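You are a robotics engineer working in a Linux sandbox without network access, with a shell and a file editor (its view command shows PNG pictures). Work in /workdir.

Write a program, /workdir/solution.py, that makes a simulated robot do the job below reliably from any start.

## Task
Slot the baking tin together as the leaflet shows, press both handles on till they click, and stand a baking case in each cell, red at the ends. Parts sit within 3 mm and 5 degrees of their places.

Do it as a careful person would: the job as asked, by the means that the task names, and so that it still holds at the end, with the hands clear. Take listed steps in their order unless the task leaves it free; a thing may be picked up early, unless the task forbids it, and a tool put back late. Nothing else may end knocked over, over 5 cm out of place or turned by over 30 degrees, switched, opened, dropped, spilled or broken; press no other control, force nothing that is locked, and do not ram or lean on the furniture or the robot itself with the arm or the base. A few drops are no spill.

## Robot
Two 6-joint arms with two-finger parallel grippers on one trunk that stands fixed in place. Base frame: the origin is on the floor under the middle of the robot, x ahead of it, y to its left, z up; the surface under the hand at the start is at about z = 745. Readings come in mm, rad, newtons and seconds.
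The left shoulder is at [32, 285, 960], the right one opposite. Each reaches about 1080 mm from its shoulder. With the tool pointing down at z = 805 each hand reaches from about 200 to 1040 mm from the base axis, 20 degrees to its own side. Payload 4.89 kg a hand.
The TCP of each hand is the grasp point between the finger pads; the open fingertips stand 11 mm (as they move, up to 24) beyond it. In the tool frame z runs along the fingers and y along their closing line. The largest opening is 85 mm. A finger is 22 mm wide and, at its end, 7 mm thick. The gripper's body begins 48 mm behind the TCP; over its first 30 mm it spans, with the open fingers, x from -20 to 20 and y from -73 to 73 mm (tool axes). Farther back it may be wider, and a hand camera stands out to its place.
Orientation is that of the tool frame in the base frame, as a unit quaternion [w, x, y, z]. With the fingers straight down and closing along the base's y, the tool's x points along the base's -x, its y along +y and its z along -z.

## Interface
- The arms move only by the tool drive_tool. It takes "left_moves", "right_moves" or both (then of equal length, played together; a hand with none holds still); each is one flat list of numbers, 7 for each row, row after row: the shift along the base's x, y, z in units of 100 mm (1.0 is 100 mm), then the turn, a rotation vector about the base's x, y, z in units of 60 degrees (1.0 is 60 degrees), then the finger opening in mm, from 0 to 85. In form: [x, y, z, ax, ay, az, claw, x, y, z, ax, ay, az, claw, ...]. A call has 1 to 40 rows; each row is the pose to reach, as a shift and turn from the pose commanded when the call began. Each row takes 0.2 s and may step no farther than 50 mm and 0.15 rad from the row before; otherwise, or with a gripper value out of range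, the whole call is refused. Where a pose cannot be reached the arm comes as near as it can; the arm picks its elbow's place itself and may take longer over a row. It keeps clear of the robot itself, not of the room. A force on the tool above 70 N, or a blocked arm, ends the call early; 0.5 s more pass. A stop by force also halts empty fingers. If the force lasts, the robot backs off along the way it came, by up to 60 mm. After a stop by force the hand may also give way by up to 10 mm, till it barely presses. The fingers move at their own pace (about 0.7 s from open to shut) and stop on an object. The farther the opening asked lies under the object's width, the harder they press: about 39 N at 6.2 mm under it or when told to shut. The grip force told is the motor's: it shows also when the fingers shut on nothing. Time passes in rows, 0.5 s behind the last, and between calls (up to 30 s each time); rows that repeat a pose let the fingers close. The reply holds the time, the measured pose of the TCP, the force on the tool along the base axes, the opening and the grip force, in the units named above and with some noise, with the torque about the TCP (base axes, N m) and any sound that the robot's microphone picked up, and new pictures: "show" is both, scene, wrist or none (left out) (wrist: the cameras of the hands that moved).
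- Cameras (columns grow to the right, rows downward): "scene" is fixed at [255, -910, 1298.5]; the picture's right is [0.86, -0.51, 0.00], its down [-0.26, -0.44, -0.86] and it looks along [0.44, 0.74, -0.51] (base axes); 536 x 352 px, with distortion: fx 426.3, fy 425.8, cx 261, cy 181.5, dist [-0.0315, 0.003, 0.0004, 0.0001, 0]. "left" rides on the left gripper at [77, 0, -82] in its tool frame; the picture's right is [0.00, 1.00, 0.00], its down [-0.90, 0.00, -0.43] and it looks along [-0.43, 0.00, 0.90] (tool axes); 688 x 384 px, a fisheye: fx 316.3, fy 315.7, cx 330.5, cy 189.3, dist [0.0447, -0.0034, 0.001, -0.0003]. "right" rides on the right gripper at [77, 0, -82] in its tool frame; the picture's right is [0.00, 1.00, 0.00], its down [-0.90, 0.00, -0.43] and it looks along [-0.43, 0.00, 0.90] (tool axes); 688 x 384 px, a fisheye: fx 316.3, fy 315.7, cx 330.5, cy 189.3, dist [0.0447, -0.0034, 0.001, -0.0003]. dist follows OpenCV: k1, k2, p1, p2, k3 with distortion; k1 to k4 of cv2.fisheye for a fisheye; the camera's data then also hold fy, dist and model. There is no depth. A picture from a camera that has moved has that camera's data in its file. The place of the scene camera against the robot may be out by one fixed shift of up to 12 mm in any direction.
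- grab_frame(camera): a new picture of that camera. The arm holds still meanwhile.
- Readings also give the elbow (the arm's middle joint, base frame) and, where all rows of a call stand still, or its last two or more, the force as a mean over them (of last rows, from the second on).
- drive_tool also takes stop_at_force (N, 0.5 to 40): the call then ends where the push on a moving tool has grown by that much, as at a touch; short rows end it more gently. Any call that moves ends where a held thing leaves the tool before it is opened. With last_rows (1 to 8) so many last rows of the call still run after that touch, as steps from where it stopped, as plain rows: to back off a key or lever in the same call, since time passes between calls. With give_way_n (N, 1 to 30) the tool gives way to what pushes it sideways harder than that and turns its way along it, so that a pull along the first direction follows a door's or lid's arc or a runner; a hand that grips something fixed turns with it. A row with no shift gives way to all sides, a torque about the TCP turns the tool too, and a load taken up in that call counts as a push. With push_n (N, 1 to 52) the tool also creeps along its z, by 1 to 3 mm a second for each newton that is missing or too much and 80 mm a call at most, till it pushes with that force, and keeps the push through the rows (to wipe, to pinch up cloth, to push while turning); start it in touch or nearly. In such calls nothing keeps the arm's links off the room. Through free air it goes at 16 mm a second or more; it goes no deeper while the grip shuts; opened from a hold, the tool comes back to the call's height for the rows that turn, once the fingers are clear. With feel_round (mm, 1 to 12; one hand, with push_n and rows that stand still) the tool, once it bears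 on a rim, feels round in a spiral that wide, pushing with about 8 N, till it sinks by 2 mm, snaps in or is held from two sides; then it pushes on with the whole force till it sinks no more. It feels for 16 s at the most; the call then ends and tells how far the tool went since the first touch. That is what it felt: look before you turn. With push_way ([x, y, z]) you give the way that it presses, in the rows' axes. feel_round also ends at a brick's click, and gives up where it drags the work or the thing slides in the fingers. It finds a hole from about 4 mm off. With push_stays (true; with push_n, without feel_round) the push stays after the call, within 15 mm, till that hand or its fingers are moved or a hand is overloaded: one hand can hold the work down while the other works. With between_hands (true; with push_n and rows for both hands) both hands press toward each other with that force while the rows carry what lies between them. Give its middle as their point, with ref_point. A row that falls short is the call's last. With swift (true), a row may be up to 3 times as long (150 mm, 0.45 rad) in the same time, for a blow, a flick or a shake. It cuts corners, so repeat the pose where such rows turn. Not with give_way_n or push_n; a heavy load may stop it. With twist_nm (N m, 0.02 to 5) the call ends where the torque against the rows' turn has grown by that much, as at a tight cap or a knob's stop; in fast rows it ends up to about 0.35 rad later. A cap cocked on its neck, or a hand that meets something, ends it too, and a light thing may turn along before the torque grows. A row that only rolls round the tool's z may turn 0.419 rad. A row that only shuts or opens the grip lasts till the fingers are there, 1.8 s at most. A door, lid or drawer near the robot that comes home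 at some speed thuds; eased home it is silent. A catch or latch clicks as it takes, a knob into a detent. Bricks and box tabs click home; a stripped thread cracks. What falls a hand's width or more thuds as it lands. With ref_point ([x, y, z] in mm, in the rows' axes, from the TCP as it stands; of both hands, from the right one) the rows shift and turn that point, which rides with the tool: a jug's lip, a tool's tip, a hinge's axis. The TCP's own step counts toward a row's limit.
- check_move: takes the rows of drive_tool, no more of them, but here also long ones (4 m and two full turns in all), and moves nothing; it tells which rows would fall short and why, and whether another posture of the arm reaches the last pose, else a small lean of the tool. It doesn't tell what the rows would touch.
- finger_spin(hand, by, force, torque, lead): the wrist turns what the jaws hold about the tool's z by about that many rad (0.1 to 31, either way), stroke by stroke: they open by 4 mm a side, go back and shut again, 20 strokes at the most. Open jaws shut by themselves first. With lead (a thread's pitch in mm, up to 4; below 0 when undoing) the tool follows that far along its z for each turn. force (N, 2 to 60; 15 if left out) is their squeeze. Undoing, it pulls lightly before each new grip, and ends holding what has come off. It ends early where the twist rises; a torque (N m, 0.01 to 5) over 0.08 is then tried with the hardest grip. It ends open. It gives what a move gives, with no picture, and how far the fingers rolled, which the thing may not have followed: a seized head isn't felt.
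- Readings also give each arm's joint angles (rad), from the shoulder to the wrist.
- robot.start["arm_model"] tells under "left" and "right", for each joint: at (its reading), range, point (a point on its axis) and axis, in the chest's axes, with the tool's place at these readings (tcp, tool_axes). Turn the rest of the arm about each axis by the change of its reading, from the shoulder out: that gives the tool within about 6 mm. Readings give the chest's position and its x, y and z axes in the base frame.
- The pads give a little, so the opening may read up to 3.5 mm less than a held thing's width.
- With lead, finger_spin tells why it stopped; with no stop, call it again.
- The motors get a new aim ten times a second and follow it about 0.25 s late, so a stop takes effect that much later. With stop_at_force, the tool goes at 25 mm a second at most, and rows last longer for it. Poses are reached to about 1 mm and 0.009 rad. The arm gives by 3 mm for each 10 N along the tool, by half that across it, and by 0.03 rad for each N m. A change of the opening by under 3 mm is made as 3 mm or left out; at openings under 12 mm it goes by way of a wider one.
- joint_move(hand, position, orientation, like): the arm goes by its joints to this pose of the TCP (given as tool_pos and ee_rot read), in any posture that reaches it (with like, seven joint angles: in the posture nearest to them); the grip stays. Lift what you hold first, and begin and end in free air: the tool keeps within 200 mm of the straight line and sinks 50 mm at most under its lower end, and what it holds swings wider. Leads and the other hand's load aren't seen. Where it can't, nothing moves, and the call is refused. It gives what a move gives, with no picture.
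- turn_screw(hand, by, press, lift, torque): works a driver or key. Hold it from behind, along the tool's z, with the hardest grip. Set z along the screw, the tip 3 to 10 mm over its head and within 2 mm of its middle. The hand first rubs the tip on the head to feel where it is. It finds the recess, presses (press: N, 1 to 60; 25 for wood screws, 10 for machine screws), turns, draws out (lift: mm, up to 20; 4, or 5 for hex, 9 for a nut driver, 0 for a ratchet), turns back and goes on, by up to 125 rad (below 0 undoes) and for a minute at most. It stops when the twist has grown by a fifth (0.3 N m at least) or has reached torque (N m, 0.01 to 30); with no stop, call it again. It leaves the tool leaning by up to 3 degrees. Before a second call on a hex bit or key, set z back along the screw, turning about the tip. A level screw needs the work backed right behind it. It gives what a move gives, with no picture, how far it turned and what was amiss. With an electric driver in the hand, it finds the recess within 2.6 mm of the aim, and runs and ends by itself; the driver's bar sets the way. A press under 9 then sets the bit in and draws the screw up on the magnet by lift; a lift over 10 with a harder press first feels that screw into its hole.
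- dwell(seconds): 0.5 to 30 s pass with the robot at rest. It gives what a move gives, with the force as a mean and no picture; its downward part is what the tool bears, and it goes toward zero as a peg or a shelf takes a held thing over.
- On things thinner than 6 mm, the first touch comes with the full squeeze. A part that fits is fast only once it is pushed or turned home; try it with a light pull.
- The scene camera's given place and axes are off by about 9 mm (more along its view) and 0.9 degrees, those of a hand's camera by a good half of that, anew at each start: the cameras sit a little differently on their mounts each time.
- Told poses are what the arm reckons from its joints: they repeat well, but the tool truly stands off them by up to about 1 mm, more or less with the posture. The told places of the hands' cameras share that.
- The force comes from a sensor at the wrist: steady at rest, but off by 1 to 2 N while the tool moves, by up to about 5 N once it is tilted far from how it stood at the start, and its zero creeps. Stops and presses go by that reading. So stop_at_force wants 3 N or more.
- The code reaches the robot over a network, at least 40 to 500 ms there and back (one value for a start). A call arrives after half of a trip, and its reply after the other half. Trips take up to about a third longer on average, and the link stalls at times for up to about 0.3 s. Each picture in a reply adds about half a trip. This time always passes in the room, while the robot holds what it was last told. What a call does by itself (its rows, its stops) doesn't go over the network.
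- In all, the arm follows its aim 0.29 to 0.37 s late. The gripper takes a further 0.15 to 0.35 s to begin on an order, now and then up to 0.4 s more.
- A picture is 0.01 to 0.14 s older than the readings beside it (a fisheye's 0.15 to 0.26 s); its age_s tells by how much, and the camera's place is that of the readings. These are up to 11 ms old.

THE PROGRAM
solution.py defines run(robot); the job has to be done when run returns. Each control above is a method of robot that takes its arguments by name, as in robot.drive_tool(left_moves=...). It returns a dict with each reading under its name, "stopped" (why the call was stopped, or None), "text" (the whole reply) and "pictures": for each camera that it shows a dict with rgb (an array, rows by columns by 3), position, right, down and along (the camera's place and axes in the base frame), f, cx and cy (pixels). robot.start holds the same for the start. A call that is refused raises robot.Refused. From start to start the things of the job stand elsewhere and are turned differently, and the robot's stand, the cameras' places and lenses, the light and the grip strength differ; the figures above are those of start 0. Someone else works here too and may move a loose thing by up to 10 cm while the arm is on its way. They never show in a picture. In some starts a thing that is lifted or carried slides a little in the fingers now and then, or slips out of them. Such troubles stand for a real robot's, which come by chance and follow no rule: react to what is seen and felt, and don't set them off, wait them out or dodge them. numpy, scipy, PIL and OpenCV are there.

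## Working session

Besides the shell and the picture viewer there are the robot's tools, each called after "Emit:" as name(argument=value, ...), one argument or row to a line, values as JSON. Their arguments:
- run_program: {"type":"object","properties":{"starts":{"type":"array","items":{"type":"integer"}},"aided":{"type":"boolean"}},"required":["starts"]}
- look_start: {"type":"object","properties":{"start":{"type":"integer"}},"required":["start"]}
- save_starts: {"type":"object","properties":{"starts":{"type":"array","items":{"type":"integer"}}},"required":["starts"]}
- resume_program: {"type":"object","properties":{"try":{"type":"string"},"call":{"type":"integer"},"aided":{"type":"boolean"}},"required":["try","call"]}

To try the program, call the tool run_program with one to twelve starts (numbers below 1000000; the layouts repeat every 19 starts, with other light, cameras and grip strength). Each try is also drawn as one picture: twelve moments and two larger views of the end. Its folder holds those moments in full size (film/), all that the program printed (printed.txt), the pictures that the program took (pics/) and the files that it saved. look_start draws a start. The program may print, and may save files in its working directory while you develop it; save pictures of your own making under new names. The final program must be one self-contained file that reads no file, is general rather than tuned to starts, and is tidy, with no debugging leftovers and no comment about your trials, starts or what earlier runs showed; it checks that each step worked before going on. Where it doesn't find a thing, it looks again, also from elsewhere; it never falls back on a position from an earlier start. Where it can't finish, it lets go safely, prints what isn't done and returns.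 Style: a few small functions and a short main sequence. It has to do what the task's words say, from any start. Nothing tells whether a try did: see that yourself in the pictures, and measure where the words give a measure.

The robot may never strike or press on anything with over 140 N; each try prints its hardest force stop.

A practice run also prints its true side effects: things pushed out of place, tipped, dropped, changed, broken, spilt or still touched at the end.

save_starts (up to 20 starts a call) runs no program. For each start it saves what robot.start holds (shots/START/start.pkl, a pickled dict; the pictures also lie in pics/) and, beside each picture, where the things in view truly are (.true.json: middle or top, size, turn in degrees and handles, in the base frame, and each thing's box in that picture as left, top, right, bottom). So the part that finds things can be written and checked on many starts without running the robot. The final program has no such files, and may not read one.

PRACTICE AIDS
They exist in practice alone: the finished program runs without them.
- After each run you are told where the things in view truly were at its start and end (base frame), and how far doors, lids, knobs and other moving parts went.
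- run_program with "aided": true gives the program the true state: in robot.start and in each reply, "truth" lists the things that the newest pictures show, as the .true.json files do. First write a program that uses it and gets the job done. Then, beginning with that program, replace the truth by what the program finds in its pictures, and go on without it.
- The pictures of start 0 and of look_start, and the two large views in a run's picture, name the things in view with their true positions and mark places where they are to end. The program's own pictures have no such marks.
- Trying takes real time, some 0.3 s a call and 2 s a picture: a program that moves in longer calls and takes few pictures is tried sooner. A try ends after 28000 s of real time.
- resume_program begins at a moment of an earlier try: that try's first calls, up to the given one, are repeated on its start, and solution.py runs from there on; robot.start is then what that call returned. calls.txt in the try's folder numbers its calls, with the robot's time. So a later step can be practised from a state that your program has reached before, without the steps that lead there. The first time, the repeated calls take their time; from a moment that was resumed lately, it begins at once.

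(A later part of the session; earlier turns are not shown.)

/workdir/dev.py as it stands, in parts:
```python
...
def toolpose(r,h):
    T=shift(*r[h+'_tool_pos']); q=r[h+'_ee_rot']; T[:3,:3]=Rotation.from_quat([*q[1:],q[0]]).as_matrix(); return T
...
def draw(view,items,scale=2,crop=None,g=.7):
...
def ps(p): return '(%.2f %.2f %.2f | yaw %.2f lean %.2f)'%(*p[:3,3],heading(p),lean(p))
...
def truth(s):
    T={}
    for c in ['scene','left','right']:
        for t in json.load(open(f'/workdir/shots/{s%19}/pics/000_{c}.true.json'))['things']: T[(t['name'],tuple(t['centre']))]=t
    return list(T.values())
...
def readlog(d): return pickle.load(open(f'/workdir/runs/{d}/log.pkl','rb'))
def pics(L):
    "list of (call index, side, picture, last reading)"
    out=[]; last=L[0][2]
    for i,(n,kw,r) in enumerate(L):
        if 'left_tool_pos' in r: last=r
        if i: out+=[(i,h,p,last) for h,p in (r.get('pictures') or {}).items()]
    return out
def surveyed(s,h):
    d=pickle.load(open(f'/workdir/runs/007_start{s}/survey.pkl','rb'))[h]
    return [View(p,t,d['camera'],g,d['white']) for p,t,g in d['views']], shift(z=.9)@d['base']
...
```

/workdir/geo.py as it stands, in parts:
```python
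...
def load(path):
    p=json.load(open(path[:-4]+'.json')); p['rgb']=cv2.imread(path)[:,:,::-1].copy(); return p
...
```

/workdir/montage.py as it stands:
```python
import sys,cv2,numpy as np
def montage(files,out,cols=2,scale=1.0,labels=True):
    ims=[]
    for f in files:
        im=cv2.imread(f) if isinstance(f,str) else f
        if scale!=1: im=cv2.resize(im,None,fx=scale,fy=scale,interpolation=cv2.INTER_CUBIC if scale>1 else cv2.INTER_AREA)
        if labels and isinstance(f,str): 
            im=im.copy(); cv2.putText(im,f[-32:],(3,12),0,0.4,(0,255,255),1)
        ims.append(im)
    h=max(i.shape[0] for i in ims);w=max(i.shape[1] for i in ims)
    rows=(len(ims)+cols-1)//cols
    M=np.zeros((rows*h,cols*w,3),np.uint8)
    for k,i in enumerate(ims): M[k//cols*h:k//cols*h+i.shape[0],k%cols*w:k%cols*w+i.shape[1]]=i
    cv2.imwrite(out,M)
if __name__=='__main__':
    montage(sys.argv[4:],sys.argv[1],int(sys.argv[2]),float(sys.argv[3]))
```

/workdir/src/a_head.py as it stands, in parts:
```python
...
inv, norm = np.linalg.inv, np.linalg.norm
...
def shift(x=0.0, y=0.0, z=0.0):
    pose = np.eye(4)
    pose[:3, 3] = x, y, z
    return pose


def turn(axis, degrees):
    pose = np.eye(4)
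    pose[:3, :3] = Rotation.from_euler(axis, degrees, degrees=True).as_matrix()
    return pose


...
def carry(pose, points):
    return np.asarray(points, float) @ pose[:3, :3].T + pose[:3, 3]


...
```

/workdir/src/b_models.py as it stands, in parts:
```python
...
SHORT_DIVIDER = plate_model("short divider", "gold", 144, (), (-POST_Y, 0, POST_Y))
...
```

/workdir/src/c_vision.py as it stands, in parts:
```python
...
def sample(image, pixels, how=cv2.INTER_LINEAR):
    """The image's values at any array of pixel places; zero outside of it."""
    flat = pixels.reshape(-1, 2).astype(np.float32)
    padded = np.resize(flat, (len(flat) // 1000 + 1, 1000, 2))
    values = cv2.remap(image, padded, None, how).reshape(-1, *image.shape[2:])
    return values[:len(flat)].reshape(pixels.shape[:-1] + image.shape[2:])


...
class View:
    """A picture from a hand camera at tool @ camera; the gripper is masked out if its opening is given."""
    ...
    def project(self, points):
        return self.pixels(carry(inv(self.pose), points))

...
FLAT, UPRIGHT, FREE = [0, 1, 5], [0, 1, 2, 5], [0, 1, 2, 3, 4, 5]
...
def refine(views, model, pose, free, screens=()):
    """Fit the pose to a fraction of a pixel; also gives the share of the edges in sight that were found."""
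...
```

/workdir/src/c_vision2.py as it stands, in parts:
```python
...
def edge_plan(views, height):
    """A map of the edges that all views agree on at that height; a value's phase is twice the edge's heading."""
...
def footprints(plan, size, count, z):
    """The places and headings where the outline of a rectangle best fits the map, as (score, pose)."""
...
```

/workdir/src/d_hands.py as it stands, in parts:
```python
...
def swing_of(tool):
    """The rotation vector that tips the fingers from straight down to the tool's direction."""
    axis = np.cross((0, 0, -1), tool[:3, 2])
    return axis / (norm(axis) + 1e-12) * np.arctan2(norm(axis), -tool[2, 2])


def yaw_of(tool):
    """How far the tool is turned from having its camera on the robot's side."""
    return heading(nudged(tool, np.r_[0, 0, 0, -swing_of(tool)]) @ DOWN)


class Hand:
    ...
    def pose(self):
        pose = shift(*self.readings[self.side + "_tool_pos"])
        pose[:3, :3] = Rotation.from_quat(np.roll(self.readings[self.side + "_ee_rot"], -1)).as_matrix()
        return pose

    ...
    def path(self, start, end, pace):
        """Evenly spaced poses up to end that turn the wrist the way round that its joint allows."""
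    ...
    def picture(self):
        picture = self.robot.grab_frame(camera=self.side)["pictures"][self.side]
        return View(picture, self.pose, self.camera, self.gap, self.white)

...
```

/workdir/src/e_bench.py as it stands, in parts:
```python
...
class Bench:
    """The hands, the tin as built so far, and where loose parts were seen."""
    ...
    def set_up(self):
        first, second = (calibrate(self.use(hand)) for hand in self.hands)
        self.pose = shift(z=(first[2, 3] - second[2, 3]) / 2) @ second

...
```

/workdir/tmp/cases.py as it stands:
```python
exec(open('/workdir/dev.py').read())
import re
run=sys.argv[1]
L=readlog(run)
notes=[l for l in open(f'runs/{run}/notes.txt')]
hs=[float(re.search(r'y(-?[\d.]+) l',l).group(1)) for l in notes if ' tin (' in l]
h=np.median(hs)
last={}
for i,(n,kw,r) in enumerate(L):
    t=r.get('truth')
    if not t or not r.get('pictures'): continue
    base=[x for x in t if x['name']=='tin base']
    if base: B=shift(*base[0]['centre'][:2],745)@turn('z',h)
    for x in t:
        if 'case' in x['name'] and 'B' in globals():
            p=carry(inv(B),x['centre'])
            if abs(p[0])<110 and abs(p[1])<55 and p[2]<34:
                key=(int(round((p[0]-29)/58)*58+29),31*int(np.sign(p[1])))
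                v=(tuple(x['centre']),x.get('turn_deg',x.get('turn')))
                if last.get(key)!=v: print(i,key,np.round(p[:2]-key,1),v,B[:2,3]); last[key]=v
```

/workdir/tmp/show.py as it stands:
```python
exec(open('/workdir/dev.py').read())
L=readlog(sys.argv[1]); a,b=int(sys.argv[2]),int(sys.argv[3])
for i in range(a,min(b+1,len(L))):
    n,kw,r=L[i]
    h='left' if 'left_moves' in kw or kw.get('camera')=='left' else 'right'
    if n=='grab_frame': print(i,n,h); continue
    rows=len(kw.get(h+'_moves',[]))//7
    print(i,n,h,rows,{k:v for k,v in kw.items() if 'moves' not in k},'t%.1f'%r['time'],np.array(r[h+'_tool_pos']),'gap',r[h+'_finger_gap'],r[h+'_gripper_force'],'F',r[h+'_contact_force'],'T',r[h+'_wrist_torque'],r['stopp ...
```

```bash
cd /workdir
sed -n '/^2[89][0-9] short divider/,/^355/p' runs/010_start5/notes.txt | grep -v seen | cut -c1-170; python3 tmp/show.py 010_start5 302 307;  sed -n '/^148/,/^242/p' runs/010_start5/notes.txt | grep -v seen | cut -c1-170
```

```text
290 short divider [0. 0. 4.] 852.5
294   close short divider (554.3 244.4 753.2 y90.1 l0.0) 0.74
294   cost -28.4 73.66
296   pick (554.3 244.4 754.9 y90.1 l0.0) again (554.3 231.4 754.9 y90.1 l0.0) 0.68 top [-31.     0.    47.95] -90
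300   grip 0.33 2.8 33.8 [0.3, 0.2, 1.1]
303   tin (501.7 -62.1 744.9 y-172.3 l0.0) 0.8
305   lowered 21.52 [ 0.45 -0.03 21.51] [-0.4, 0.2, 1.6]
306   pushed 19.22 [ 0.55 -0.53 19.21] [0.0, -0.2, 0.1]
306 TROUBLE the short divider does not go into its place [506.3 -93.  816.5]
306 short divider [0. 0. 4.] 895.8
319   trail (553.8 256.7 755.1 y90.1 l0.2) 0.88
319   cost -28.24 73.1
321   pick (553.8 256.7 754.9 y90.1 l0.0) again (553.8 266.5 754.9 y90.3 l0.0) 0.78 top [-31.     0.    47.95] -90
325   grip 0.66 2.8 34.1 [0.6, 0.1, 1.3]
328   tin (501.6 -62.1 744.9 y-172.4 l0.0) 0.8
330   lowered 21.47 [ 0.5  -0.33 21.47] [0.3, -0.4, 1.5]
331   pushed 21.38 [ 0.6  -0.43 21.37] [0.5, 0.1, 1.3]
331 TROUBLE the short divider does not go into its place [506.4 -93.7 818.3]
331 short divider [0. 0. 4.] 973.3
344   trail (554.3 234.6 754.5 y90.2 l0.2) 0.82
344   cost -28.25 73.39
346   pick (554.3 234.6 754.9 y90.2 l0.0) again (554.1 234.5 754.9 y90.1 l0.0) 0.76 top [31.    0.   47.95] -90
350   grip 0.34 2.8 33.6 [0.0, -0.4, 0.9]
353   tin (501.6 -62.2 744.9 y-172.5 l0.0) 0.79
355   lowered 0.42 [ 0.56 -0.33  0.38] [0.6, -0.4, 1.9]
302 drive_tool left 13 {} t882.8 [500.  -53.  881.1] gap 2.8 33.9 F [0.6, 0.4, 0.5] T [-0.07, 0.1, 0.0]  
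303 grab_frame left
304 drive_tool left 6 {} t886.4 [505.8 -92.8 859.7] gap 2.8 33.8 F [0.2, 0.0, 0.3] T [-0.01, 0.05, 0.02]  
305 drive_tool left 34 {'stop_at_force': 6} t892.2 [506.2 -92.5 818.8] gap 2.8 34.0 F [-0.4, 0.2, 1.6] T [0.02, -0.01, 0.01] stopped in row 24 (left hand): the force on the tool changed by as much as was asked; the commanded pose now lies on the row's line, as far along as the tool got 
306 drive_tool left 30 {'stop_at_force': 16} t895.8 [506.3 -93.  816.5] gap 2.8 34.0 F [0.0, -0.2, 0.1] T [0.0, 0.03, 0.01] stopped in row 12 (left hand): the force on the tool changed by as much as was asked; the commanded pose now lies on the row's line, as far along as the tool got 
307 drive_tool left 10 {} t898.9 [505.4 -92.5 881.4] gap 2.8 33.4 F [0.2, -0.3, 0.1] T [0.03, 0.05, 0.0]  
148 TROUBLE FORCED drop [377.5 -37.7 880.1]
148 short wall [120.   0.   4.] 413.7
158   trail (513.4 230.1 757.1 y-86.9 l2.4) 0.21
158   fallen (388.3 -67.1 750.2 y80.6 l89.8) [410.04 -70.71 750.3 ] 0.9 0.97 46.91
158   fallen (179.8 -108.1 762.0 y-91.5 l84.7) [ 157.85 -107.6   764.06] 0.44 0.98 230.64
158   fallen (172.7 115.5 753.3 y95.7 l18.6) [165.99 117.43 774.12] 0.5 0.98 261.82
158   fallen (329.8 -12.1 741.1 y-89.5 l94.1) [307.9  -12.36 739.51] 0.46 0.79 73.75
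158   cost 12.54 2.68
160   pick (388.3 -67.1 750.2 y80.6 l89.8) again (388.3 -67.2 750.2 y80.5 l89.8) 0.88 side [-21.94  20.42  22.07] 81
164   grip -0.95 44.0 38.6 [-0.4, -0.7, 3.8]
166   in hand [-0.03  0.3   0.07 -0.11  0.34  0.37] 0.71
172   handover 154.36 -25.29 [31.   -0.   47.95] 7.29 [-4.62  2.95 10.16 -7.84  7.01 -3.57] 0.46
175   grip 0.69 4.4 35.1 [-3.7, 0.6, -1.2]
180   tin (501.9 -61.0 744.9 y-172.9 l0.0) 0.74
182   dipped 0.63 [-0.5, -1.1, 0.4]
183   level [-2.1, 6.3, 5.7] [-0.28, 0.03, 0.04]
184   lowered 12.49 [-0.65  0.25 12.48] [0.0, -0.2, 0.6]
185   pushed 12.39 [-0.65  0.55 12.38] [-0.2, -0.7, 0.7]
191   seated [ 2.61 -3.21  3.61  0.    0.   -4.56] 0.34 0.73
191 TROUBLE the short wall does not sit right [421.5 -43.4 894. ]
191 short wall [120.   0.   4.] 568.6
201   trail (383.8 -88.0 773.2 y97.6 l27.9) 0.56
201   cost -3.98 29.33
203   pick (383.8 -88.0 773.2 y97.6 l27.9) again (383.7 -87.3 773.2 y97.3 l27.9) 0.85 top [-0.    0.   47.95] -82
207   grip 0.58 2.8 34.2 [-0.6, -1.2, -0.1]
210   tin (501.5 -60.2 744.9 y-173.0 l0.0) 0.8
212   dipped 0.47 [-0.5, -0.8, -0.6]
213   level [-2.4, 6.4, 7.9] [-0.1, 0.03, 0.0]
214   lowered 30.08 [-0.08  3.5  29.9 ] [-1.0, 3.0, 0.4]
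214 TROUBLE the short wall does not go into its place [382.3 -71.3 826.3]
214 short wall [120.   0.   4.] 637.5
229   trail (475.6 247.9 756.2 y-89.9 l0.6) 0.73
229   cost -27.83 13.79
231   pick (475.6 247.9 754.9 y-89.9 l0.0) again (475.6 248.2 754.9 y-90.2 l0.0) 0.66 top [31.   -0.   47.95] -90
235   grip 0.62 2.8 33.8 [0.6, -0.2, 0.5]
238   tin (501.9 -61.9 744.9 y-172.5 l0.0) 0.78
240   dipped 0.73 [0.9, 0.9, 0.6]
241   level [-0.7, 2.6, -0.6] [0.22, 0.01, 0.03]
242   lowered 0.26 [-0.13 -0.01  0.26] [0.0, -0.4, 0.7]
```

```bash
cd /workdir; cat > tmp/inhand.py <<'E'
exec(open('/workdir/dev.py').read())
exec(open('/workdir/src/d_hands.py').read()); exec(open('/workdir/src/e_bench.py').read())
import re
def note(*a): pass
class Replay:
    class Refused(Exception): pass
    def __init__(s,L): s.L=L; s.i=0; s.start=L[0][2]
    def nxt(s,**kw): s.i+=1; return s.L[s.i][2]
    drive_tool=grab_frame=nxt
import os
for run in sys.argv[1:]:
    if not os.path.exists(f'runs/{run}/cal.pkl'):
        L=readlog(run); b=Bench(Replay(L)); b.set_up()
        pickle.dump({h.side:(h.camera,h.white) for h in b.hands}|{'pose':b.pose},open(f'runs/{run}/cal.pkl','wb')); print(run,ps(b.pose))
E
time python3 tmp/inhand.py 010_start1 010_start4 010_start5 010_start10 010_start14 010_start0 010_start7 010_start15
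```

```text
010_start1 (562.97 -4.90 744.97 | yaw 179.76 lean 0.00)
010_start4 (667.79 -9.49 745.08 | yaw 80.42 lean 0.00)
010_start5 (501.64 -60.91 744.90 | yaw 7.14 lean 0.00)
010_start10 (588.18 -76.55 744.78 | yaw -161.42 lean 0.00)
010_start14 (685.62 -115.42 744.96 | yaw -18.89 lean 0.00)
010_start0 (686.85 -165.61 744.45 | yaw 88.24 lean 0.00)
010_start7 (524.85 9.05 745.15 | yaw 170.58 lean 0.00)
010_start15 (712.40 35.96 745.11 | yaw 173.88 lean 0.00)
real	2m28.005s
user	2m22.447s
sys	0m1.422s
```

```bash
cd /workdir; cat >> dev.py <<'E'
def runviews(run,idx,L=None):
    L=L or readlog(run); cal=pickle.load(open(f'/workdir/runs/{run}/cal.pkl','rb')); out=[]
    for i,h,p,r in pics(L):
        if i in idx: out.append(View(p,toolpose(r,h),cal[h][0],r[h+'_finger_gap'],cal[h][1]))
    return out
def note(*a): pass
E
cat > tmp/a1.py <<'E'
exec(open('/workdir/dev.py').read())
L=readlog('010_start5')
v1,v2=runviews('010_start5',[296,321],L)
print([t for t in L[296][2]['truth'] if 'divider' in t['name']][0:3])
p1=shift(554.3,244.4,754.9)@turn('z',90.1); p2=shift(553.8,256.7,754.9)@turn('z',90.1)
a1=refine([v1],SHORT_DIVIDER,p1,FLAT); a2=refine([v2],SHORT_DIVIDER,p2,FLAT); print(ps(a1[0]),ps(a2[0]))
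cv2.imwrite('tmp/o.png',np.vstack([draw(v1,[(SHORT_DIVIDER,p1)],2,(1100,380)),draw(v2,[(SHORT_DIVIDER,p2)],2,(1100,380))]))
E
python3 tmp/a1.py
```

```text
[{'name': 'long divider', 'centre': [502.0, -62.0, 771.0], 'size': [260.0, 3.0, 44.0], 'yaw': 8.0, 'tilt': 0, 'foot_top_z': [749.0, 793.0]}, {'name': 'short divider', 'centre': [437.0, 245.0, 777.0], 'size': [144.0, 3.0, 44.0], 'yaw': -90.0, 'tilt': 0, 'foot_top_z': [755.0, 799.0]}, {'name': 'short divider', 'centre': [559.0, -55.0, 771.0], 'size': [144.0, 3.0, 44.0], 'yaw': -82.0, 'tilt': 0, 'foot_top_z': [749.0, 793.0]}]
(554.26 231.29 754.90 | yaw 90.11 lean 0.00) (553.82 266.28 754.90 | yaw 90.34 lean 0.00)
```

View /workdir/tmp/o.png

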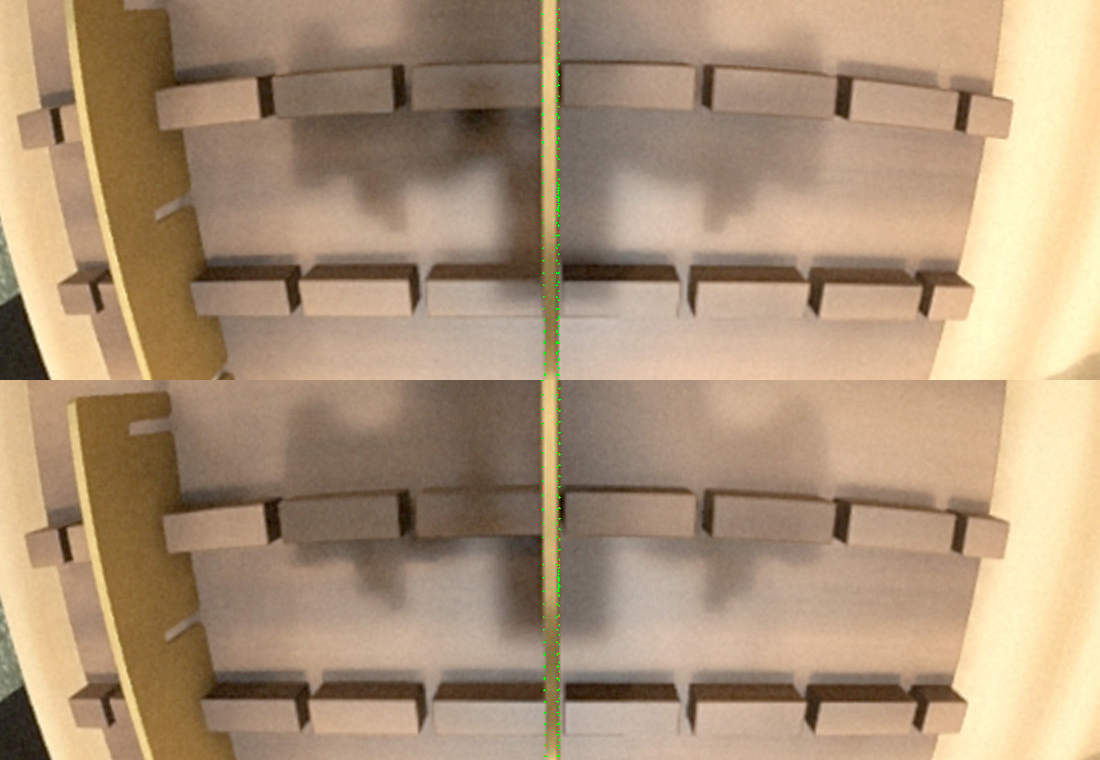

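```bash
cd /workdir; cat > tmp/show2.py <<'E'
exec(open('/workdir/dev.py').read()); exec(open('/workdir/src/d_hands.py').read())
L=readlog(sys.argv[1]); a,b=int(sys.argv[2]),int(sys.argv[3])
for i in range(a,min(b+1,len(L))):
    n,kw,r=L[i]
    h='left' if 'left_moves' in kw or kw.get('camera')=='left' or kw.get('hand')=='left' else 'right'
    if n=='grab_frame': continue
    T=toolpose(r,h)
    print(i,h[0],len(kw.get(h+'_moves',[]))//7,np.round(T[:3,3]),'yaw %d sw %d'%(yaw_of(T),np.degrees(norm(swing_of(T)))),np.round(np.degrees(r[h+'_joint angles'])).astype(int),' | '.join(l[:230] for l in r['text'].splitlines() if 'reach' in l or 'stopped' in l))
E
python3 tmp/show2.py 010_start4 525 550;python3 tmp/show2.py 010_start4 563 570; python3 tmp/show2.py 010_start4 872 880; cat runs/010_start4/printed.txt | tail -4; grep -h handover runs/0{08,09,10}*/notes.txt | cut -c1-150
```

```text
525 r 20 [645.  42. 899.] yaw 80 sw 0 [ 28  39   0  72 112  90 -52] 
527 r 6 [651.  82. 887.] yaw 80 sw 0 [ 30  44   0  66 110  90 -50] 
528 r 38 [651.  82. 815.] yaw 80 sw 0 [ 30  48   0  70 118  90 -50] stopped in row 38 (right hand): the force on the tool changed by as much as was asked; the commanded pose now lies on the row's line, as far along as the tool got
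529 r 4 [651.  82. 815.] yaw 80 sw 0 [ 30  48   0  70 118  90 -50] 
530 r 7 [651.  82. 857.] yaw 80 sw 0 [ 30  46   0  68 114  90 -50] 
531 r 15 [623.  36. 909.] yaw 0 sw 0 [ 28  36   0  77 113  90  28] 
533 r 7 [624. 126. 909.] yaw 0 sw 0 [ 34  44   0  62 107  90  34] 
535 l 6 [867.  -3. 969.] yaw 85 sw 5 [ 19  70   0   6  81  88 104] left hand out of reach, approached as far as the arm can: row 2 (row 2: joint 3 at its end (1 is at the shoulder); short by 16.0 mm and 0.0 rad)
536 l 19 [866.  -2. 979.] yaw 85 sw 5 [ 19  72   0   1  78  88 104] left hand out of reach, approached as far as the arm can: row 1 (row 1: joint 3 at its end (1 is at the shoulder); short by 21.0 mm and 0.0 rad)
537 l 7 [863.  -0. 990.] yaw 85 sw 5 [ 19  69   0   5  79  88 104] left hand out of reach, approached as far as the arm can: row 2 (row 2: joint 3 at its end (1 is at the shoulder); short by 12.0 mm and 0.0 rad)
538 l 19 [ 821.   57. 1005.] yaw 75 sw 5 [16 49  0 41 95 88 92] left hand out of reach, approached as far as the arm can: row 3 (row 3: the arm would meet the other arm; short by 15.0 mm and 0.035 rad)
539 r 15 [624. 124. 909.] yaw 0 sw 0 [ 34  44   0  63 107  90  34] right hand out of reach, approached as far as the arm can: row 2 (row 2: the arm would meet the other arm; short by 40.0 mm and 0.0 rad)
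541 r 13 [624. 124. 909.] yaw 0 sw 0 [ 34  44   0  63 107  90  34] right hand out of reach, approached as far as the arm can: row 2 (row 2: the arm would meet the other arm; short by 43.0 mm and 0.0 rad)
543 l 7 [ 817.   60. 1065.] yaw 75 sw 4 [16 49  0 33 86 88 91] 
544 l 17 [ 731.  177. 1058.] yaw 56 sw 4 [  8  27   0  69 100  88  65] left hand out of reach, approached as far as the arm can: row 5 (row 5: the arm would meet the other arm; short by 30.0 mm and 0.07 rad)
545 r 14 [624. 124. 909.] yaw 0 sw 0 [ 34  44   0  63 107  90  34] right hand out of reach, approached as far as the arm can: row 2 (row 2: the arm would meet the other arm; short by 42.0 mm and 0.0 rad)
547 r 12 [624. 124. 909.] yaw 0 sw 0 [ 34  44   0  63 107  90  34] right hand out of reach, approached as far as the arm can: row 2 (row 2: the arm would meet the other arm; short by 42.0 mm and 0.0 rad)
549 r 13 [624. 124. 909.] yaw 0 sw 0 [ 34  44   0  63 107  90  34] right hand out of reach, approached as far as the arm can: row 2 (row 2: the arm would meet the other arm; short by 44.0 mm and 0.0 rad)
550 l 7 [ 731.  177. 1062.] yaw 56 sw 3 [ 8 27  0 69 99 88 65] left hand out of reach, approached as far as the arm can: row 1 (row 1: the arm would meet the other arm; short by 9.0 mm and 0.0 rad)
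563 r 3 [ 508. -154.  815.] yaw -23 sw 17 [ 23  25   0 112 129 105  48] 
564 r 12 [ 509. -145.  903.] yaw -23 sw 16 [ 24  17   0 106 116 105  49] 
565 r 20 [705.  32. 903.] yaw 80 sw 0 [ 25  45   0  61 107  90 -55] 
567 r 6 [710.  60. 904.] yaw 80 sw 0 [ 27  48   0  56 104  90 -53] right hand out of reach, approached as far as the arm can: row 3 (row 3: the arm would meet the other arm; short by 13.0 mm and 0.0 rad)
568 l 6 [ 728.  180. 1121.] yaw 56 sw 3 [ 8 27  0 61 91 88 65] 
569 l 14 [ 480.  519. 1040.] yaw 0 sw 0 [-31  -9   0 114 104  90 -31] 
570 r 17 [ 509. -166.  881.] yaw -23 sw 0 [ 14  13   0 117 130  90  38] 
872 l 6 [692. -42. 894.] yaw 80 sw 0 [ 26  45   0  64 109  90 107] 
873 l 38 [693. -43. 859.] yaw 80 sw 0 [ 26  47   0  66 113  90 107] stopped in row 20 (left hand): the force on the tool changed by as much as was asked; the commanded pose now lies on the row's line, as far along as the tool got
874 l 7 [692. -42. 907.] yaw 80 sw 0 [ 26  44   0  63 107  90 107] 
875 l 14 [ 739. -178.  907.] yaw 24 sw 0 [33 76  0  2 78 90 57] left hand out of reach, approached as far as the arm can: row 9 (row 9: joint 3 at its end (1 is at the shoulder); short by 20.0 mm and 0.122 rad)
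876 l 40 [ 740. -184.  894.] yaw 21 sw 0 [33 77  0  1 79 90 54] left hand out of reach, approached as far as the arm can: row 8 (row 8: joint 3 at its end (1 is at the shoulder); short by 4.0 mm and 0.017 rad)
877 l 5 [ 739. -183.  906.] yaw 21 sw 0 [33 76  0  1 78 90 54] 
878 l 7 [ 739. -183.  906.] yaw 21 sw 0 [33 76  0  1 78 90 54] left hand out of reach, approached as far as the arm can: row 2 (row 2: joint 3 at its end (1 is at the shoulder); short by 20.0 mm and 0.122 rad)
879 l 40 [ 740. -188.  893.] yaw 18 sw 0 [33 77  0  1 79 90 52] left hand out of reach, approached as far as the arm can: row 8 (row 8: joint 3 at its end (1 is at the shoulder); short by 4.0 mm and 0.017 rad)
880 l 5 [ 739. -187.  906.] yaw 18 sw 1 [33 76  0  1 79 90 52] 
the cream baking case does not go into its place
row 1 steps farther than a row can; nothing moved
Not done: cream baking case
calls 882 real 4179 cpu 864
387   handover 0.0 -0.09 22.12 [-0.15 -3.21 -2.39 -1.62 -0.63  0.6 ] 0.68
298   handover 0.0 0.09 21.43 [ 0.4  -2.54 -1.14 -1.95  0.05  0.21] 0.66
305   handover 0.0 -0.26 21.84 [ 0.48 -0.18 -0.43 -1.8  -0.25 -0.67] 0.7
123   handover -154.73 37.42 [44.   -0.   47.95] 1.31 [ 0.24 -1.87 -1.59 -0.11  0.7  -0.91] 0.73
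345   handover 23.59 24.71 [31.   -0.   47.95] 25.21 [-10.34   0.32  -0.49   6.59  -0.58   0.17] 0.31
102   handover 154.94 -26.96 [44.   -0.   47.95] 12.13 [-0.95 -0.38  0.08 -0.88  0.61 -0.05] 0.61
316   handover -24.88 -25.03 [-0.    0.   32.63] 16.44 [-0.37 -1.47 -0.17 -1.09 -0.1   0.05] 0.64
346   handover 155.0 -25.22 [-0.    0.   32.63] 16.09 [-0.85  0.55 -1.49 -0.93  0.71 -0.64] 0.65
210   handover 25.43 28.62 [-22.     0.    47.95] 23.0 [-0.34 -0.28 -0.55 -0.46  0.13 -0.11] 0.79
172   handover 154.36 -25.29 [31.   -0.   47.95] 7.29 [-4.62  2.95 10.16 -7.84  7.01 -3.57] 0.46
439   handover -24.98 -25.11 [-0.    0.   32.63] 16.18 [-0.65 -1.95 -1.37 -1.8   1.54 -0.88] 0.73
592   handover -114.92 -25.03 [ 0.   -0.   66.28] 9.22 [ 1.86 -3.19  0.51 -3.   -1.99  1.5 ] 0.5
745   handover -114.65 -24.64 [ 0.   -0.   66.28] 9.19 [-0.04 -1.73 -1.8   0.98  0.01 -0.36] 0.54
321   handover -154.66 25.37 [31.    0.   47.95] 7.62 [-4.55 -5.53 -3.74 -6.31 -3.14 -0.18] 0.61
368   handover -155.56 24.38 [-31.     0.    47.95] 7.89 [ 0.13  1.03 -0.05  1.07  0.01 -0.24] 0.79grep: runs/008*/notes.txt: No such file or directory
```

```bash
cd /workdir; python3 - <<'E'
exec(open('/workdir/dev.py').read())
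L=readlog('010_start4'); m=L[0][2]['arm_model']
for h in m: 
    print(h)
    for k,v in m[h].items(): print(k,np.round(np.array(v),2).tolist())
print(L[0][2]['chest position'],L[0][2]['chest axes'])
for s in range(19):
    d=pickle.load(open(f'shots/{s}/start.pkl','rb')); T=truth(s)
    b=[t for t in T if t['name']=='tin base'][0]
    oth=[(t['name'],t['centre']) for t in T if 'case' not in t['name'] and 'tin' not in t['name'] and 'divider' not in t['name']]
    print(s,np.round(d['chest position']),b['centre'][:2],b['yaw'],oth[:3])
E
```

```text
left
at [-0.07, 0.24, 0.0, 1.53, 1.77, 1.57, -0.07]
range [[-2.97, 2.97], [-1.66, 1.95], [0.0, 0.0], [0.03, 2.86], [-1.15, 4.76], [-2.97, 2.97], [-3.05, 3.05]]
point [[60.0, 420.0, 0.0], [69.3, 282.3, 0.0], [69.3, 282.3, 0.0], [160.2, 419.7, 413.1], [543.6, 445.6, 335.7], [552.1, 318.9, 335.7], [651.9, 325.6, 235.7]]
axis [[0.0, 0.0, -1.0], [-0.07, 1.0, 0.0], [0.0, 0.0, 0.0], [-0.07, 1.0, 0.0], [0.07, -1.0, 0.0], [1.0, 0.07, 0.0], [-0.0, 0.0, 1.0]]Traceback (most recent call last):
    return bound(*args, **kwds)
numpy._core._exceptions._UFuncOutputCastingError: Cannot cast ufunc 'multiply' output from dtype('float64') to dtype('bool') with casting rule 'same_kind'

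During handling of the above exception, another exception occurred:

Traceback (most recent call last):
  File "<stdin>", line 5, in <module>
numpy._core._exceptions._UFuncOutputCastingError: Cannot cast ufunc 'multiply' output from dtype('float64') to dtype('bool') with casting rule 'same_kind'
```

```bash
cd /workdir
cat > tmp/moves.py <<'E'
exec(open('/workdir/dev.py').read())
for d in sorted(glob.glob('runs/0*')):
    run=d[5:]
    if run[:3]<'008': continue
    try: L=readlog(run)
    except Exception: continue
    known=[]; out=[]
    for i,(n,kw,r) in enumerate(L):
        if not isinstance(r,dict) or not r.get('truth') or not r.get('pictures'): continue
        for t in r['truth']:
            c=np.array(t['centre'])
            if not any(k[0]==t['name'] and norm(k[1]-c)<9 for k in known):
                known.append((t['name'],c))
                if t['name']=='tin base': B=shift(*c)@turn('z',t['yaw'])
                intin='B' in globals() and (abs(carry(inv(B),c)[:2])<(130,70)).all() and t['name']!='tin base'
                if i>70 and c[2]<800 and not intin: out.append(f"{i}:{t['name'].replace('baking ','').replace('tin ','')}{c.astype(int).tolist()}t{t.get('tilt')}")
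    print(run,' '.join(out))
E
python3 tmp/moves.py | cut -c1-520; grep -h seen runs/010_start4/notes.txt | sed -n 9,26p | cut -c1-80
```

```text
008_start1 
008_start5 
008_start8 325:cream case[611, -372, 783]t0
009_start0 
009_start10 119:short wall[608, 104, 756]t90 140:short wall[493, 95, 756]t90
009_start11 334:cream case[389, -219, 773]t86
009_start13 197:short divider[580, 31, 749]t92 240:short divider[697, 136, 756]t90 261:long divider[747, 79, 795]t77
009_start14 343:short divider[752, 25, 753]t91
009_start15 
009_start2 193:short divider[563, 37, 754]t96 214:short divider[627, 8, 753]t96 283:short divider[612, 162, 770]t90
009_start3 375:cream case[537, -117, 780]t23 395:cream case[504, -197, 783]t0
009_start4 75:long wall[591, -34, 750]t90
009_start5 108:long wall[475, 25, 750]t85
009_start6 219:short divider[547, 146, 754]t80 240:short divider[547, 189, 760]t88 261:short divider[529, 121, 774]t7
009_start7 
010_start0 82:long wall[681, -10, 754]t82
010_start1 309:short divider[575, 121, 746]t90 661:red case[429, -120, 773]t0
010_start10 508:red case[429, -101, 769]t91
010_start14 82:long wall[692, -3, 754]t92
010_start15 106:long wall[667, -53, 749]t96 122:long wall[666, -67, 746]t90
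010_start4 
010_start5 313:short divider[554, 256, 777]t0 338:short divider[554, 235, 777]t0 573:red case[492, -182, 767]t87
010_start7 229:short divider[517, 308, 791]t0 253:short divider[515, 320, 777]t0 301:short divider[496, 322, 770]t90
 64   seen short wall (847.1 -31.6 723.8 y-90.7 l0.0) 0.44
313   seen red baking case (507.5 -172.6 752.7 y-112.8 l17.7) 0.85
313   seen red baking case (515.3 -389.9 754.4 y-93.0 l0.0) 0.84
313   seen handle (720.3 -350.0 754.6 y0.2 l0.0) 0.83
313   seen handle (720.3 -405.1 754.3 y-0.0 l0.0) 0.82
313   seen red baking case (600.5 -299.9 754.5 y-55.3 l0.0) 0.81
313   seen red baking case (760.6 -235.2 754.3 y-90.2 l0.0) 0.81
313   seen cream baking case (839.0 -0.7 771.3 y91.6 l56.8) 0.77
313   seen cream baking case (838.4 -50.2 771.3 y93.5 l56.8) 0.75
313   seen cream baking case (592.8 -390.3 754.9 y-179.2 l0.0) 0.74
313   seen cream baking case (593.0 -220.6 755.7 y177.5 l0.0) 0.72
313   seen cream baking case (677.3 -235.3 756.5 y2.9 l1.5) 0.72
313   seen cream baking case (495.1 -311.2 753.3 y19.5 l0.0) 0.7
396   seen red baking case (761.0 -235.2 754.5 y0.4 l0.0) 0.86
396   seen red baking case (508.3 -173.2 752.5 y-112.8 l17.5) 0.84
396   seen red baking case (601.1 -300.5 754.2 y-145.6 l0.0) 0.8
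396   seen red baking case (515.8 -390.7 754.4 y177.6 l0.0) 0.79
396   seen cream baking case (678.2 -235.7 755.9 y1.6 l1.1) 0.76
```

```bash
cd /workdir
sed -n '/^506 TROUBLE/,/^565/p' runs/010_start10/notes.txt | grep -v seen | cut -c1-170; python3 tmp/show2.py 010_start10 543 543; python3 tmp/show.py 010_start10 519 519 | cut -c1-200; sed -n '/^205\|^206\|^207\|^208/,/^305/p' runs/010_start7/notes.txt | grep -v seen | cut -c1-170 | head -50
```

```text
506 TROUBLE FORCED drop [457.5 -86.6 899.1]
506 red baking case [ 87. -31.   4.] 1192.9
514   trail (447.3 -499.1 764.4 y80.0 l20.3) 0.11
514   fallen (453.9 -87.9 769.7 y-61.9 l92.1) [ 430.58 -100.4   768.79] 0.74 0.99 30.16
514   fallen (443.7 -100.3 774.6 y-86.4 l78.0) [ 417.75 -100.05  780.1 ] 0.45 0.67 41.89
514   fallen (436.7 -96.9 729.1 y20.2 l16.8) [ 431.08 -102.22  754.42] 0.18 0.94 30.59
514   fallen (429.9 -105.6 738.6 y-65.7 l6.2) [ 430.28 -102.72  764.92] 0.1 0.97 31.54
514   cost 43.99 -3.41
516   pick (453.9 -87.9 769.7 y-61.9 l92.1) again (453.9 -88.5 769.7 y-62.5 l92.1) 0.67 side [-0.   10.56 12.  ] 28
519 TROUBLE something is in the way of the fingers at the red baking case [442.1 -94.1 812.4]
519 red baking case [ 87. -31.   4.] 1248.8
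528   trail (454.2 -88.1 769.1 y-62.6 l92.1) 0.75
528   cost 56.17 -2.95
530   pick (454.2 -88.1 769.1 y-62.6 l92.1) again (454.0 -88.1 769.1 y-62.4 l92.1) 0.73 side [-0.   10.56 12.  ] 27
533 TROUBLE something is in the way of the fingers at the red baking case [442.4 -94.1 812. ]
533 red baking case [ 87. -31.   4.] 1279.9
542   trail (454.0 -88.1 769.1 y-62.5 l92.1) 0.74
542   cost 57.46 30.96
543 TROUBLE the right hand cannot reach [ 360. -137.  845.] [ 378.7 -115.8  883.5]
543 red baking case [ 87. -31.   4.] 1306.0
551   trail (453.9 -88.4 769.7 y-62.7 l92.1) 0.75
551   cost 59.17 34.99
552 TROUBLE the right hand cannot reach [ 360. -137.  845.] [ 378.  -115.5  883.3]
552 red baking case [ 87. -31.   4.] 1327.2
560   trail (454.0 -88.3 769.7 y-62.8 l92.1) 0.72
560   cost 68.72 -2.54
562   pick (454.0 -88.3 769.7 y-62.8 l92.1) again (453.9 -88.3 769.7 y-62.5 l92.1) 0.66 side [-0.   10.56 12.  ] 27
565 TROUBLE something is in the way of the fingers at the red baking case [441.9 -94.1 811.7]
543 r 29 [ 379. -116.  884.] yaw -1 sw 67 [ 23  49   0 157 273  85  28] right hand out of reach, approached as far as the arm can: row 20 (row 20: joint 4 at its end (1 is at the shoulder); short by 6.0 mm and 0.087 rad)
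519 drive_tool right 14 {'stop_at_force': 5} t1248.8 [442.1 -94.1 812.4] gap 53.2 0.6 F [-0.1, -0.7, 0.8] T [0.12, -0.09, 0.01] stopped in row 5 (right hand): the force on the tool changed by as much 
```

```bash
cd /workdir; cat > tmp/a2.py <<'E'
exec(open('/workdir/dev.py').read())
L=readlog('010_start10')
vs=runviews('010_start10',range(507,518),L)
ims=[draw(v,[],1) for v in vs[:4]]
cv2.imwrite('tmp/o.png',np.vstack([np.hstack(ims[:2]),np.hstack(ims[2:4])]))
for s in range(19):
    T=truth(s)
    b=[t for t in T if t['name']=='tin base'][0]
    P=np.array([t['centre'] for t in T if 'wall' in t['name'] or 'divider' in t['name']])
    C=np.array([t['centre'] for t in T if 'case' in t['name']])
    print(s,b['centre'][:2],b['yaw'],'rack',P[:,0].min(),P[:,0].max(),P[:,1].mean().round(),'cases',C[:,:2].min(0),C[:,:2].max(0),[t['tilt'] for t in T if 'case' in t['name'] and t['tilt']>3])
E
python3 tmp/a2.py
```

```text
0 [687.0, -166.0] -92.0 rack 548.0 821.0 145.0 cases [ 554. -555.] [ 713. -354.] []
1 [563.0, -4.0] 180.0 rack 400.0 672.0 295.0 cases [ 401. -390.] [ 590. -189.] []
2 [608.0, -116.0] -37.0 rack 498.0 771.0 195.0 cases [ 482. -506.] [ 684. -332.] []
3 [483.0, 40.0] 115.0 rack 399.0 672.0 345.0 cases [ 385. -350.] [ 564. -170.] []
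4 [667.0, -9.0] -100.0 rack 499.0 772.0 295.0 cases [ 495. -390.] [ 677. -165.] [17]
5 [502.0, -61.0] -173.0 rack 399.0 672.0 245.0 cases [ 413. -440.] [ 577. -241.] []
6 [579.0, -4.0] 151.0 rack 449.0 722.0 295.0 cases [ 464. -408.] [ 623. -235.] []
7 [525.0, 9.0] 171.0 rack 400.0 672.0 310.0 cases [ 365. -410.] [ 589. -162.] [19, 24]
8 [616.0, 1.0] -91.0 rack 449.0 722.0 299.0 cases [ 429. -385.] [ 639. -129.] [87]
9 [565.0, -4.0] -92.0 rack 452.0 724.0 324.0 cases [ 426. -405.] [ 623. -205.] []
10 [588.0, -76.0] 19.0 rack 448.0 721.0 195.0 cases [ 439. -490.] [ 623. -292.] []
11 [469.0, -104.0] 3.0 rack 348.0 621.0 195.0 cases [ 331. -502.] [ 527. -261.] [21, 16]
12 [635.0, 47.0] -84.0 rack 501.0 773.0 352.0 cases [ 515. -351.] [ 677. -143.] []
13 [700.0, -60.0] -90.0 rack 548.0 821.0 245.0 cases [ 560. -464.] [ 742. -231.] []
14 [685.0, -115.0] -19.0 rack 549.0 822.0 195.0 cases [ 530. -490.] [ 727. -291.] []
15 [712.0, 36.0] -6.0 rack 549.0 822.0 295.0 cases [ 527. -374.] [ 727. -164.] [28]
16 [601.0, -12.0] 10.0 rack 502.0 773.0 314.0 cases [ 510. -390.] [ 660. -193.] []
17 [533.0, -7.0] 174.0 rack 399.0 671.0 286.0 cases [ 400. -392.] [ 597. -181.] []
18 [596.0, -101.0] -15.0 rack 501.0 773.0 198.0 cases [ 502. -483.] [ 677. -313.] []
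```

View /workdir/tmp/o.png

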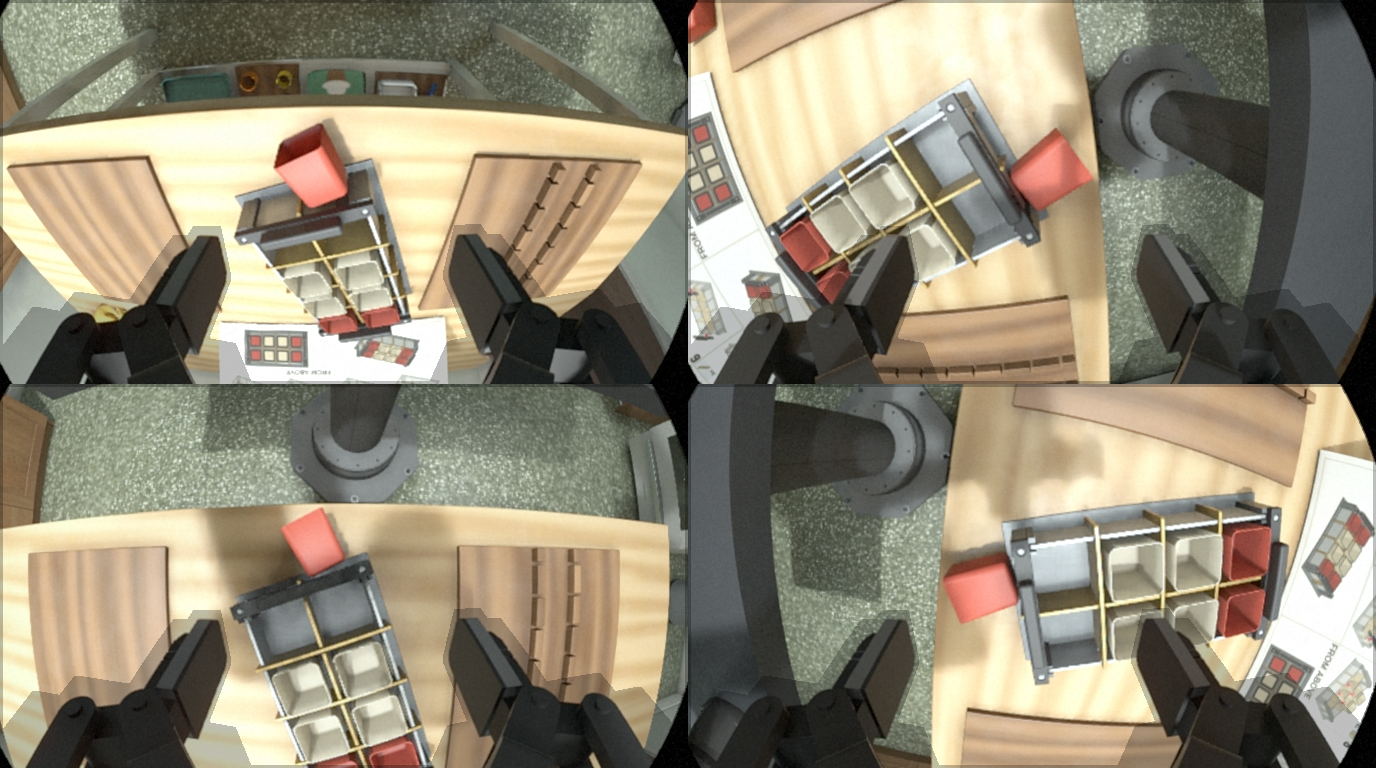

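```bash
cd /workdir; cat > tmp/a3.py <<'E'
exec(open('/workdir/dev.py').read())
ims=[]
for s in (0,3,8,14):
    views=surveyed(s,'left')[0]+surveyed(s,'right')[0]
    P=np.stack(np.meshgrid(np.arange(280,930,1.5),np.arange(-680,560,1.5),indexing='ij'),-1); pts=np.dstack([P,np.full(P.shape[:2],755.)])
    tot=0;w=0
    for v in views:
        at=v.project(pts); k=sample(v.clear,at)/norm(pts-v.pose[:3,3],axis=2)**8*1e20
        tot=tot+sample(v.picture['rgb'].astype(np.float32),at)*k[...,None]; w=w+k
    ims.append((tot/(w[...,None]+1e-9)).astype(np.uint8)[::-1,::-1,::-1])
cv2.imwrite('tmp/o.png',np.vstack([np.hstack(ims[:2]),np.hstack(ims[2:])]))
for s in (0,3,8,14):
    views=surveyed(s,'left')[0]+surveyed(s,'right')[0]
    plan=edge_plan(views,755.)
    for name,sizes in (('rack',[(a,b) for a in (320,330,340) for b in (190,200,210)]),):
        r=[(footprints(plan,sz,1,755.)[0],sz) for sz in sizes]; r.sort(key=lambda x:-x[0][0]); print(s,name,[(round(x[0][0],2),ps(x[0][1]),x[1]) for x in r[:2]])
E
python3 tmp/a3.py
```

```text
0 rack [(np.float64(0.3), '(690.00 -435.00 755.00 | yaw 2.12 lean 0.00)', (330, 190)), (np.float64(0.29), '(690.00 -444.00 755.00 | yaw 2.12 lean 0.00)', (330, 210))]
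3 rack [(np.float64(0.31), '(441.00 42.00 755.00 | yaw -90.00 lean 0.00)', (340, 210)), (np.float64(0.3), '(438.00 42.00 755.00 | yaw -90.00 lean 0.00)', (340, 200))]
8 rack [(np.float64(0.33), '(639.00 -6.00 755.00 | yaw -90.00 lean 0.00)', (340, 200)), (np.float64(0.3), '(582.00 324.00 755.00 | yaw -88.75 lean 0.00)', (320, 200))]
14 rack [(np.float64(0.35), '(768.00 -111.00 755.00 | yaw -90.00 lean 0.00)', (340, 210)), (np.float64(0.34), '(777.00 -111.00 755.00 | yaw -90.00 lean 0.00)', (340, 190))]
```

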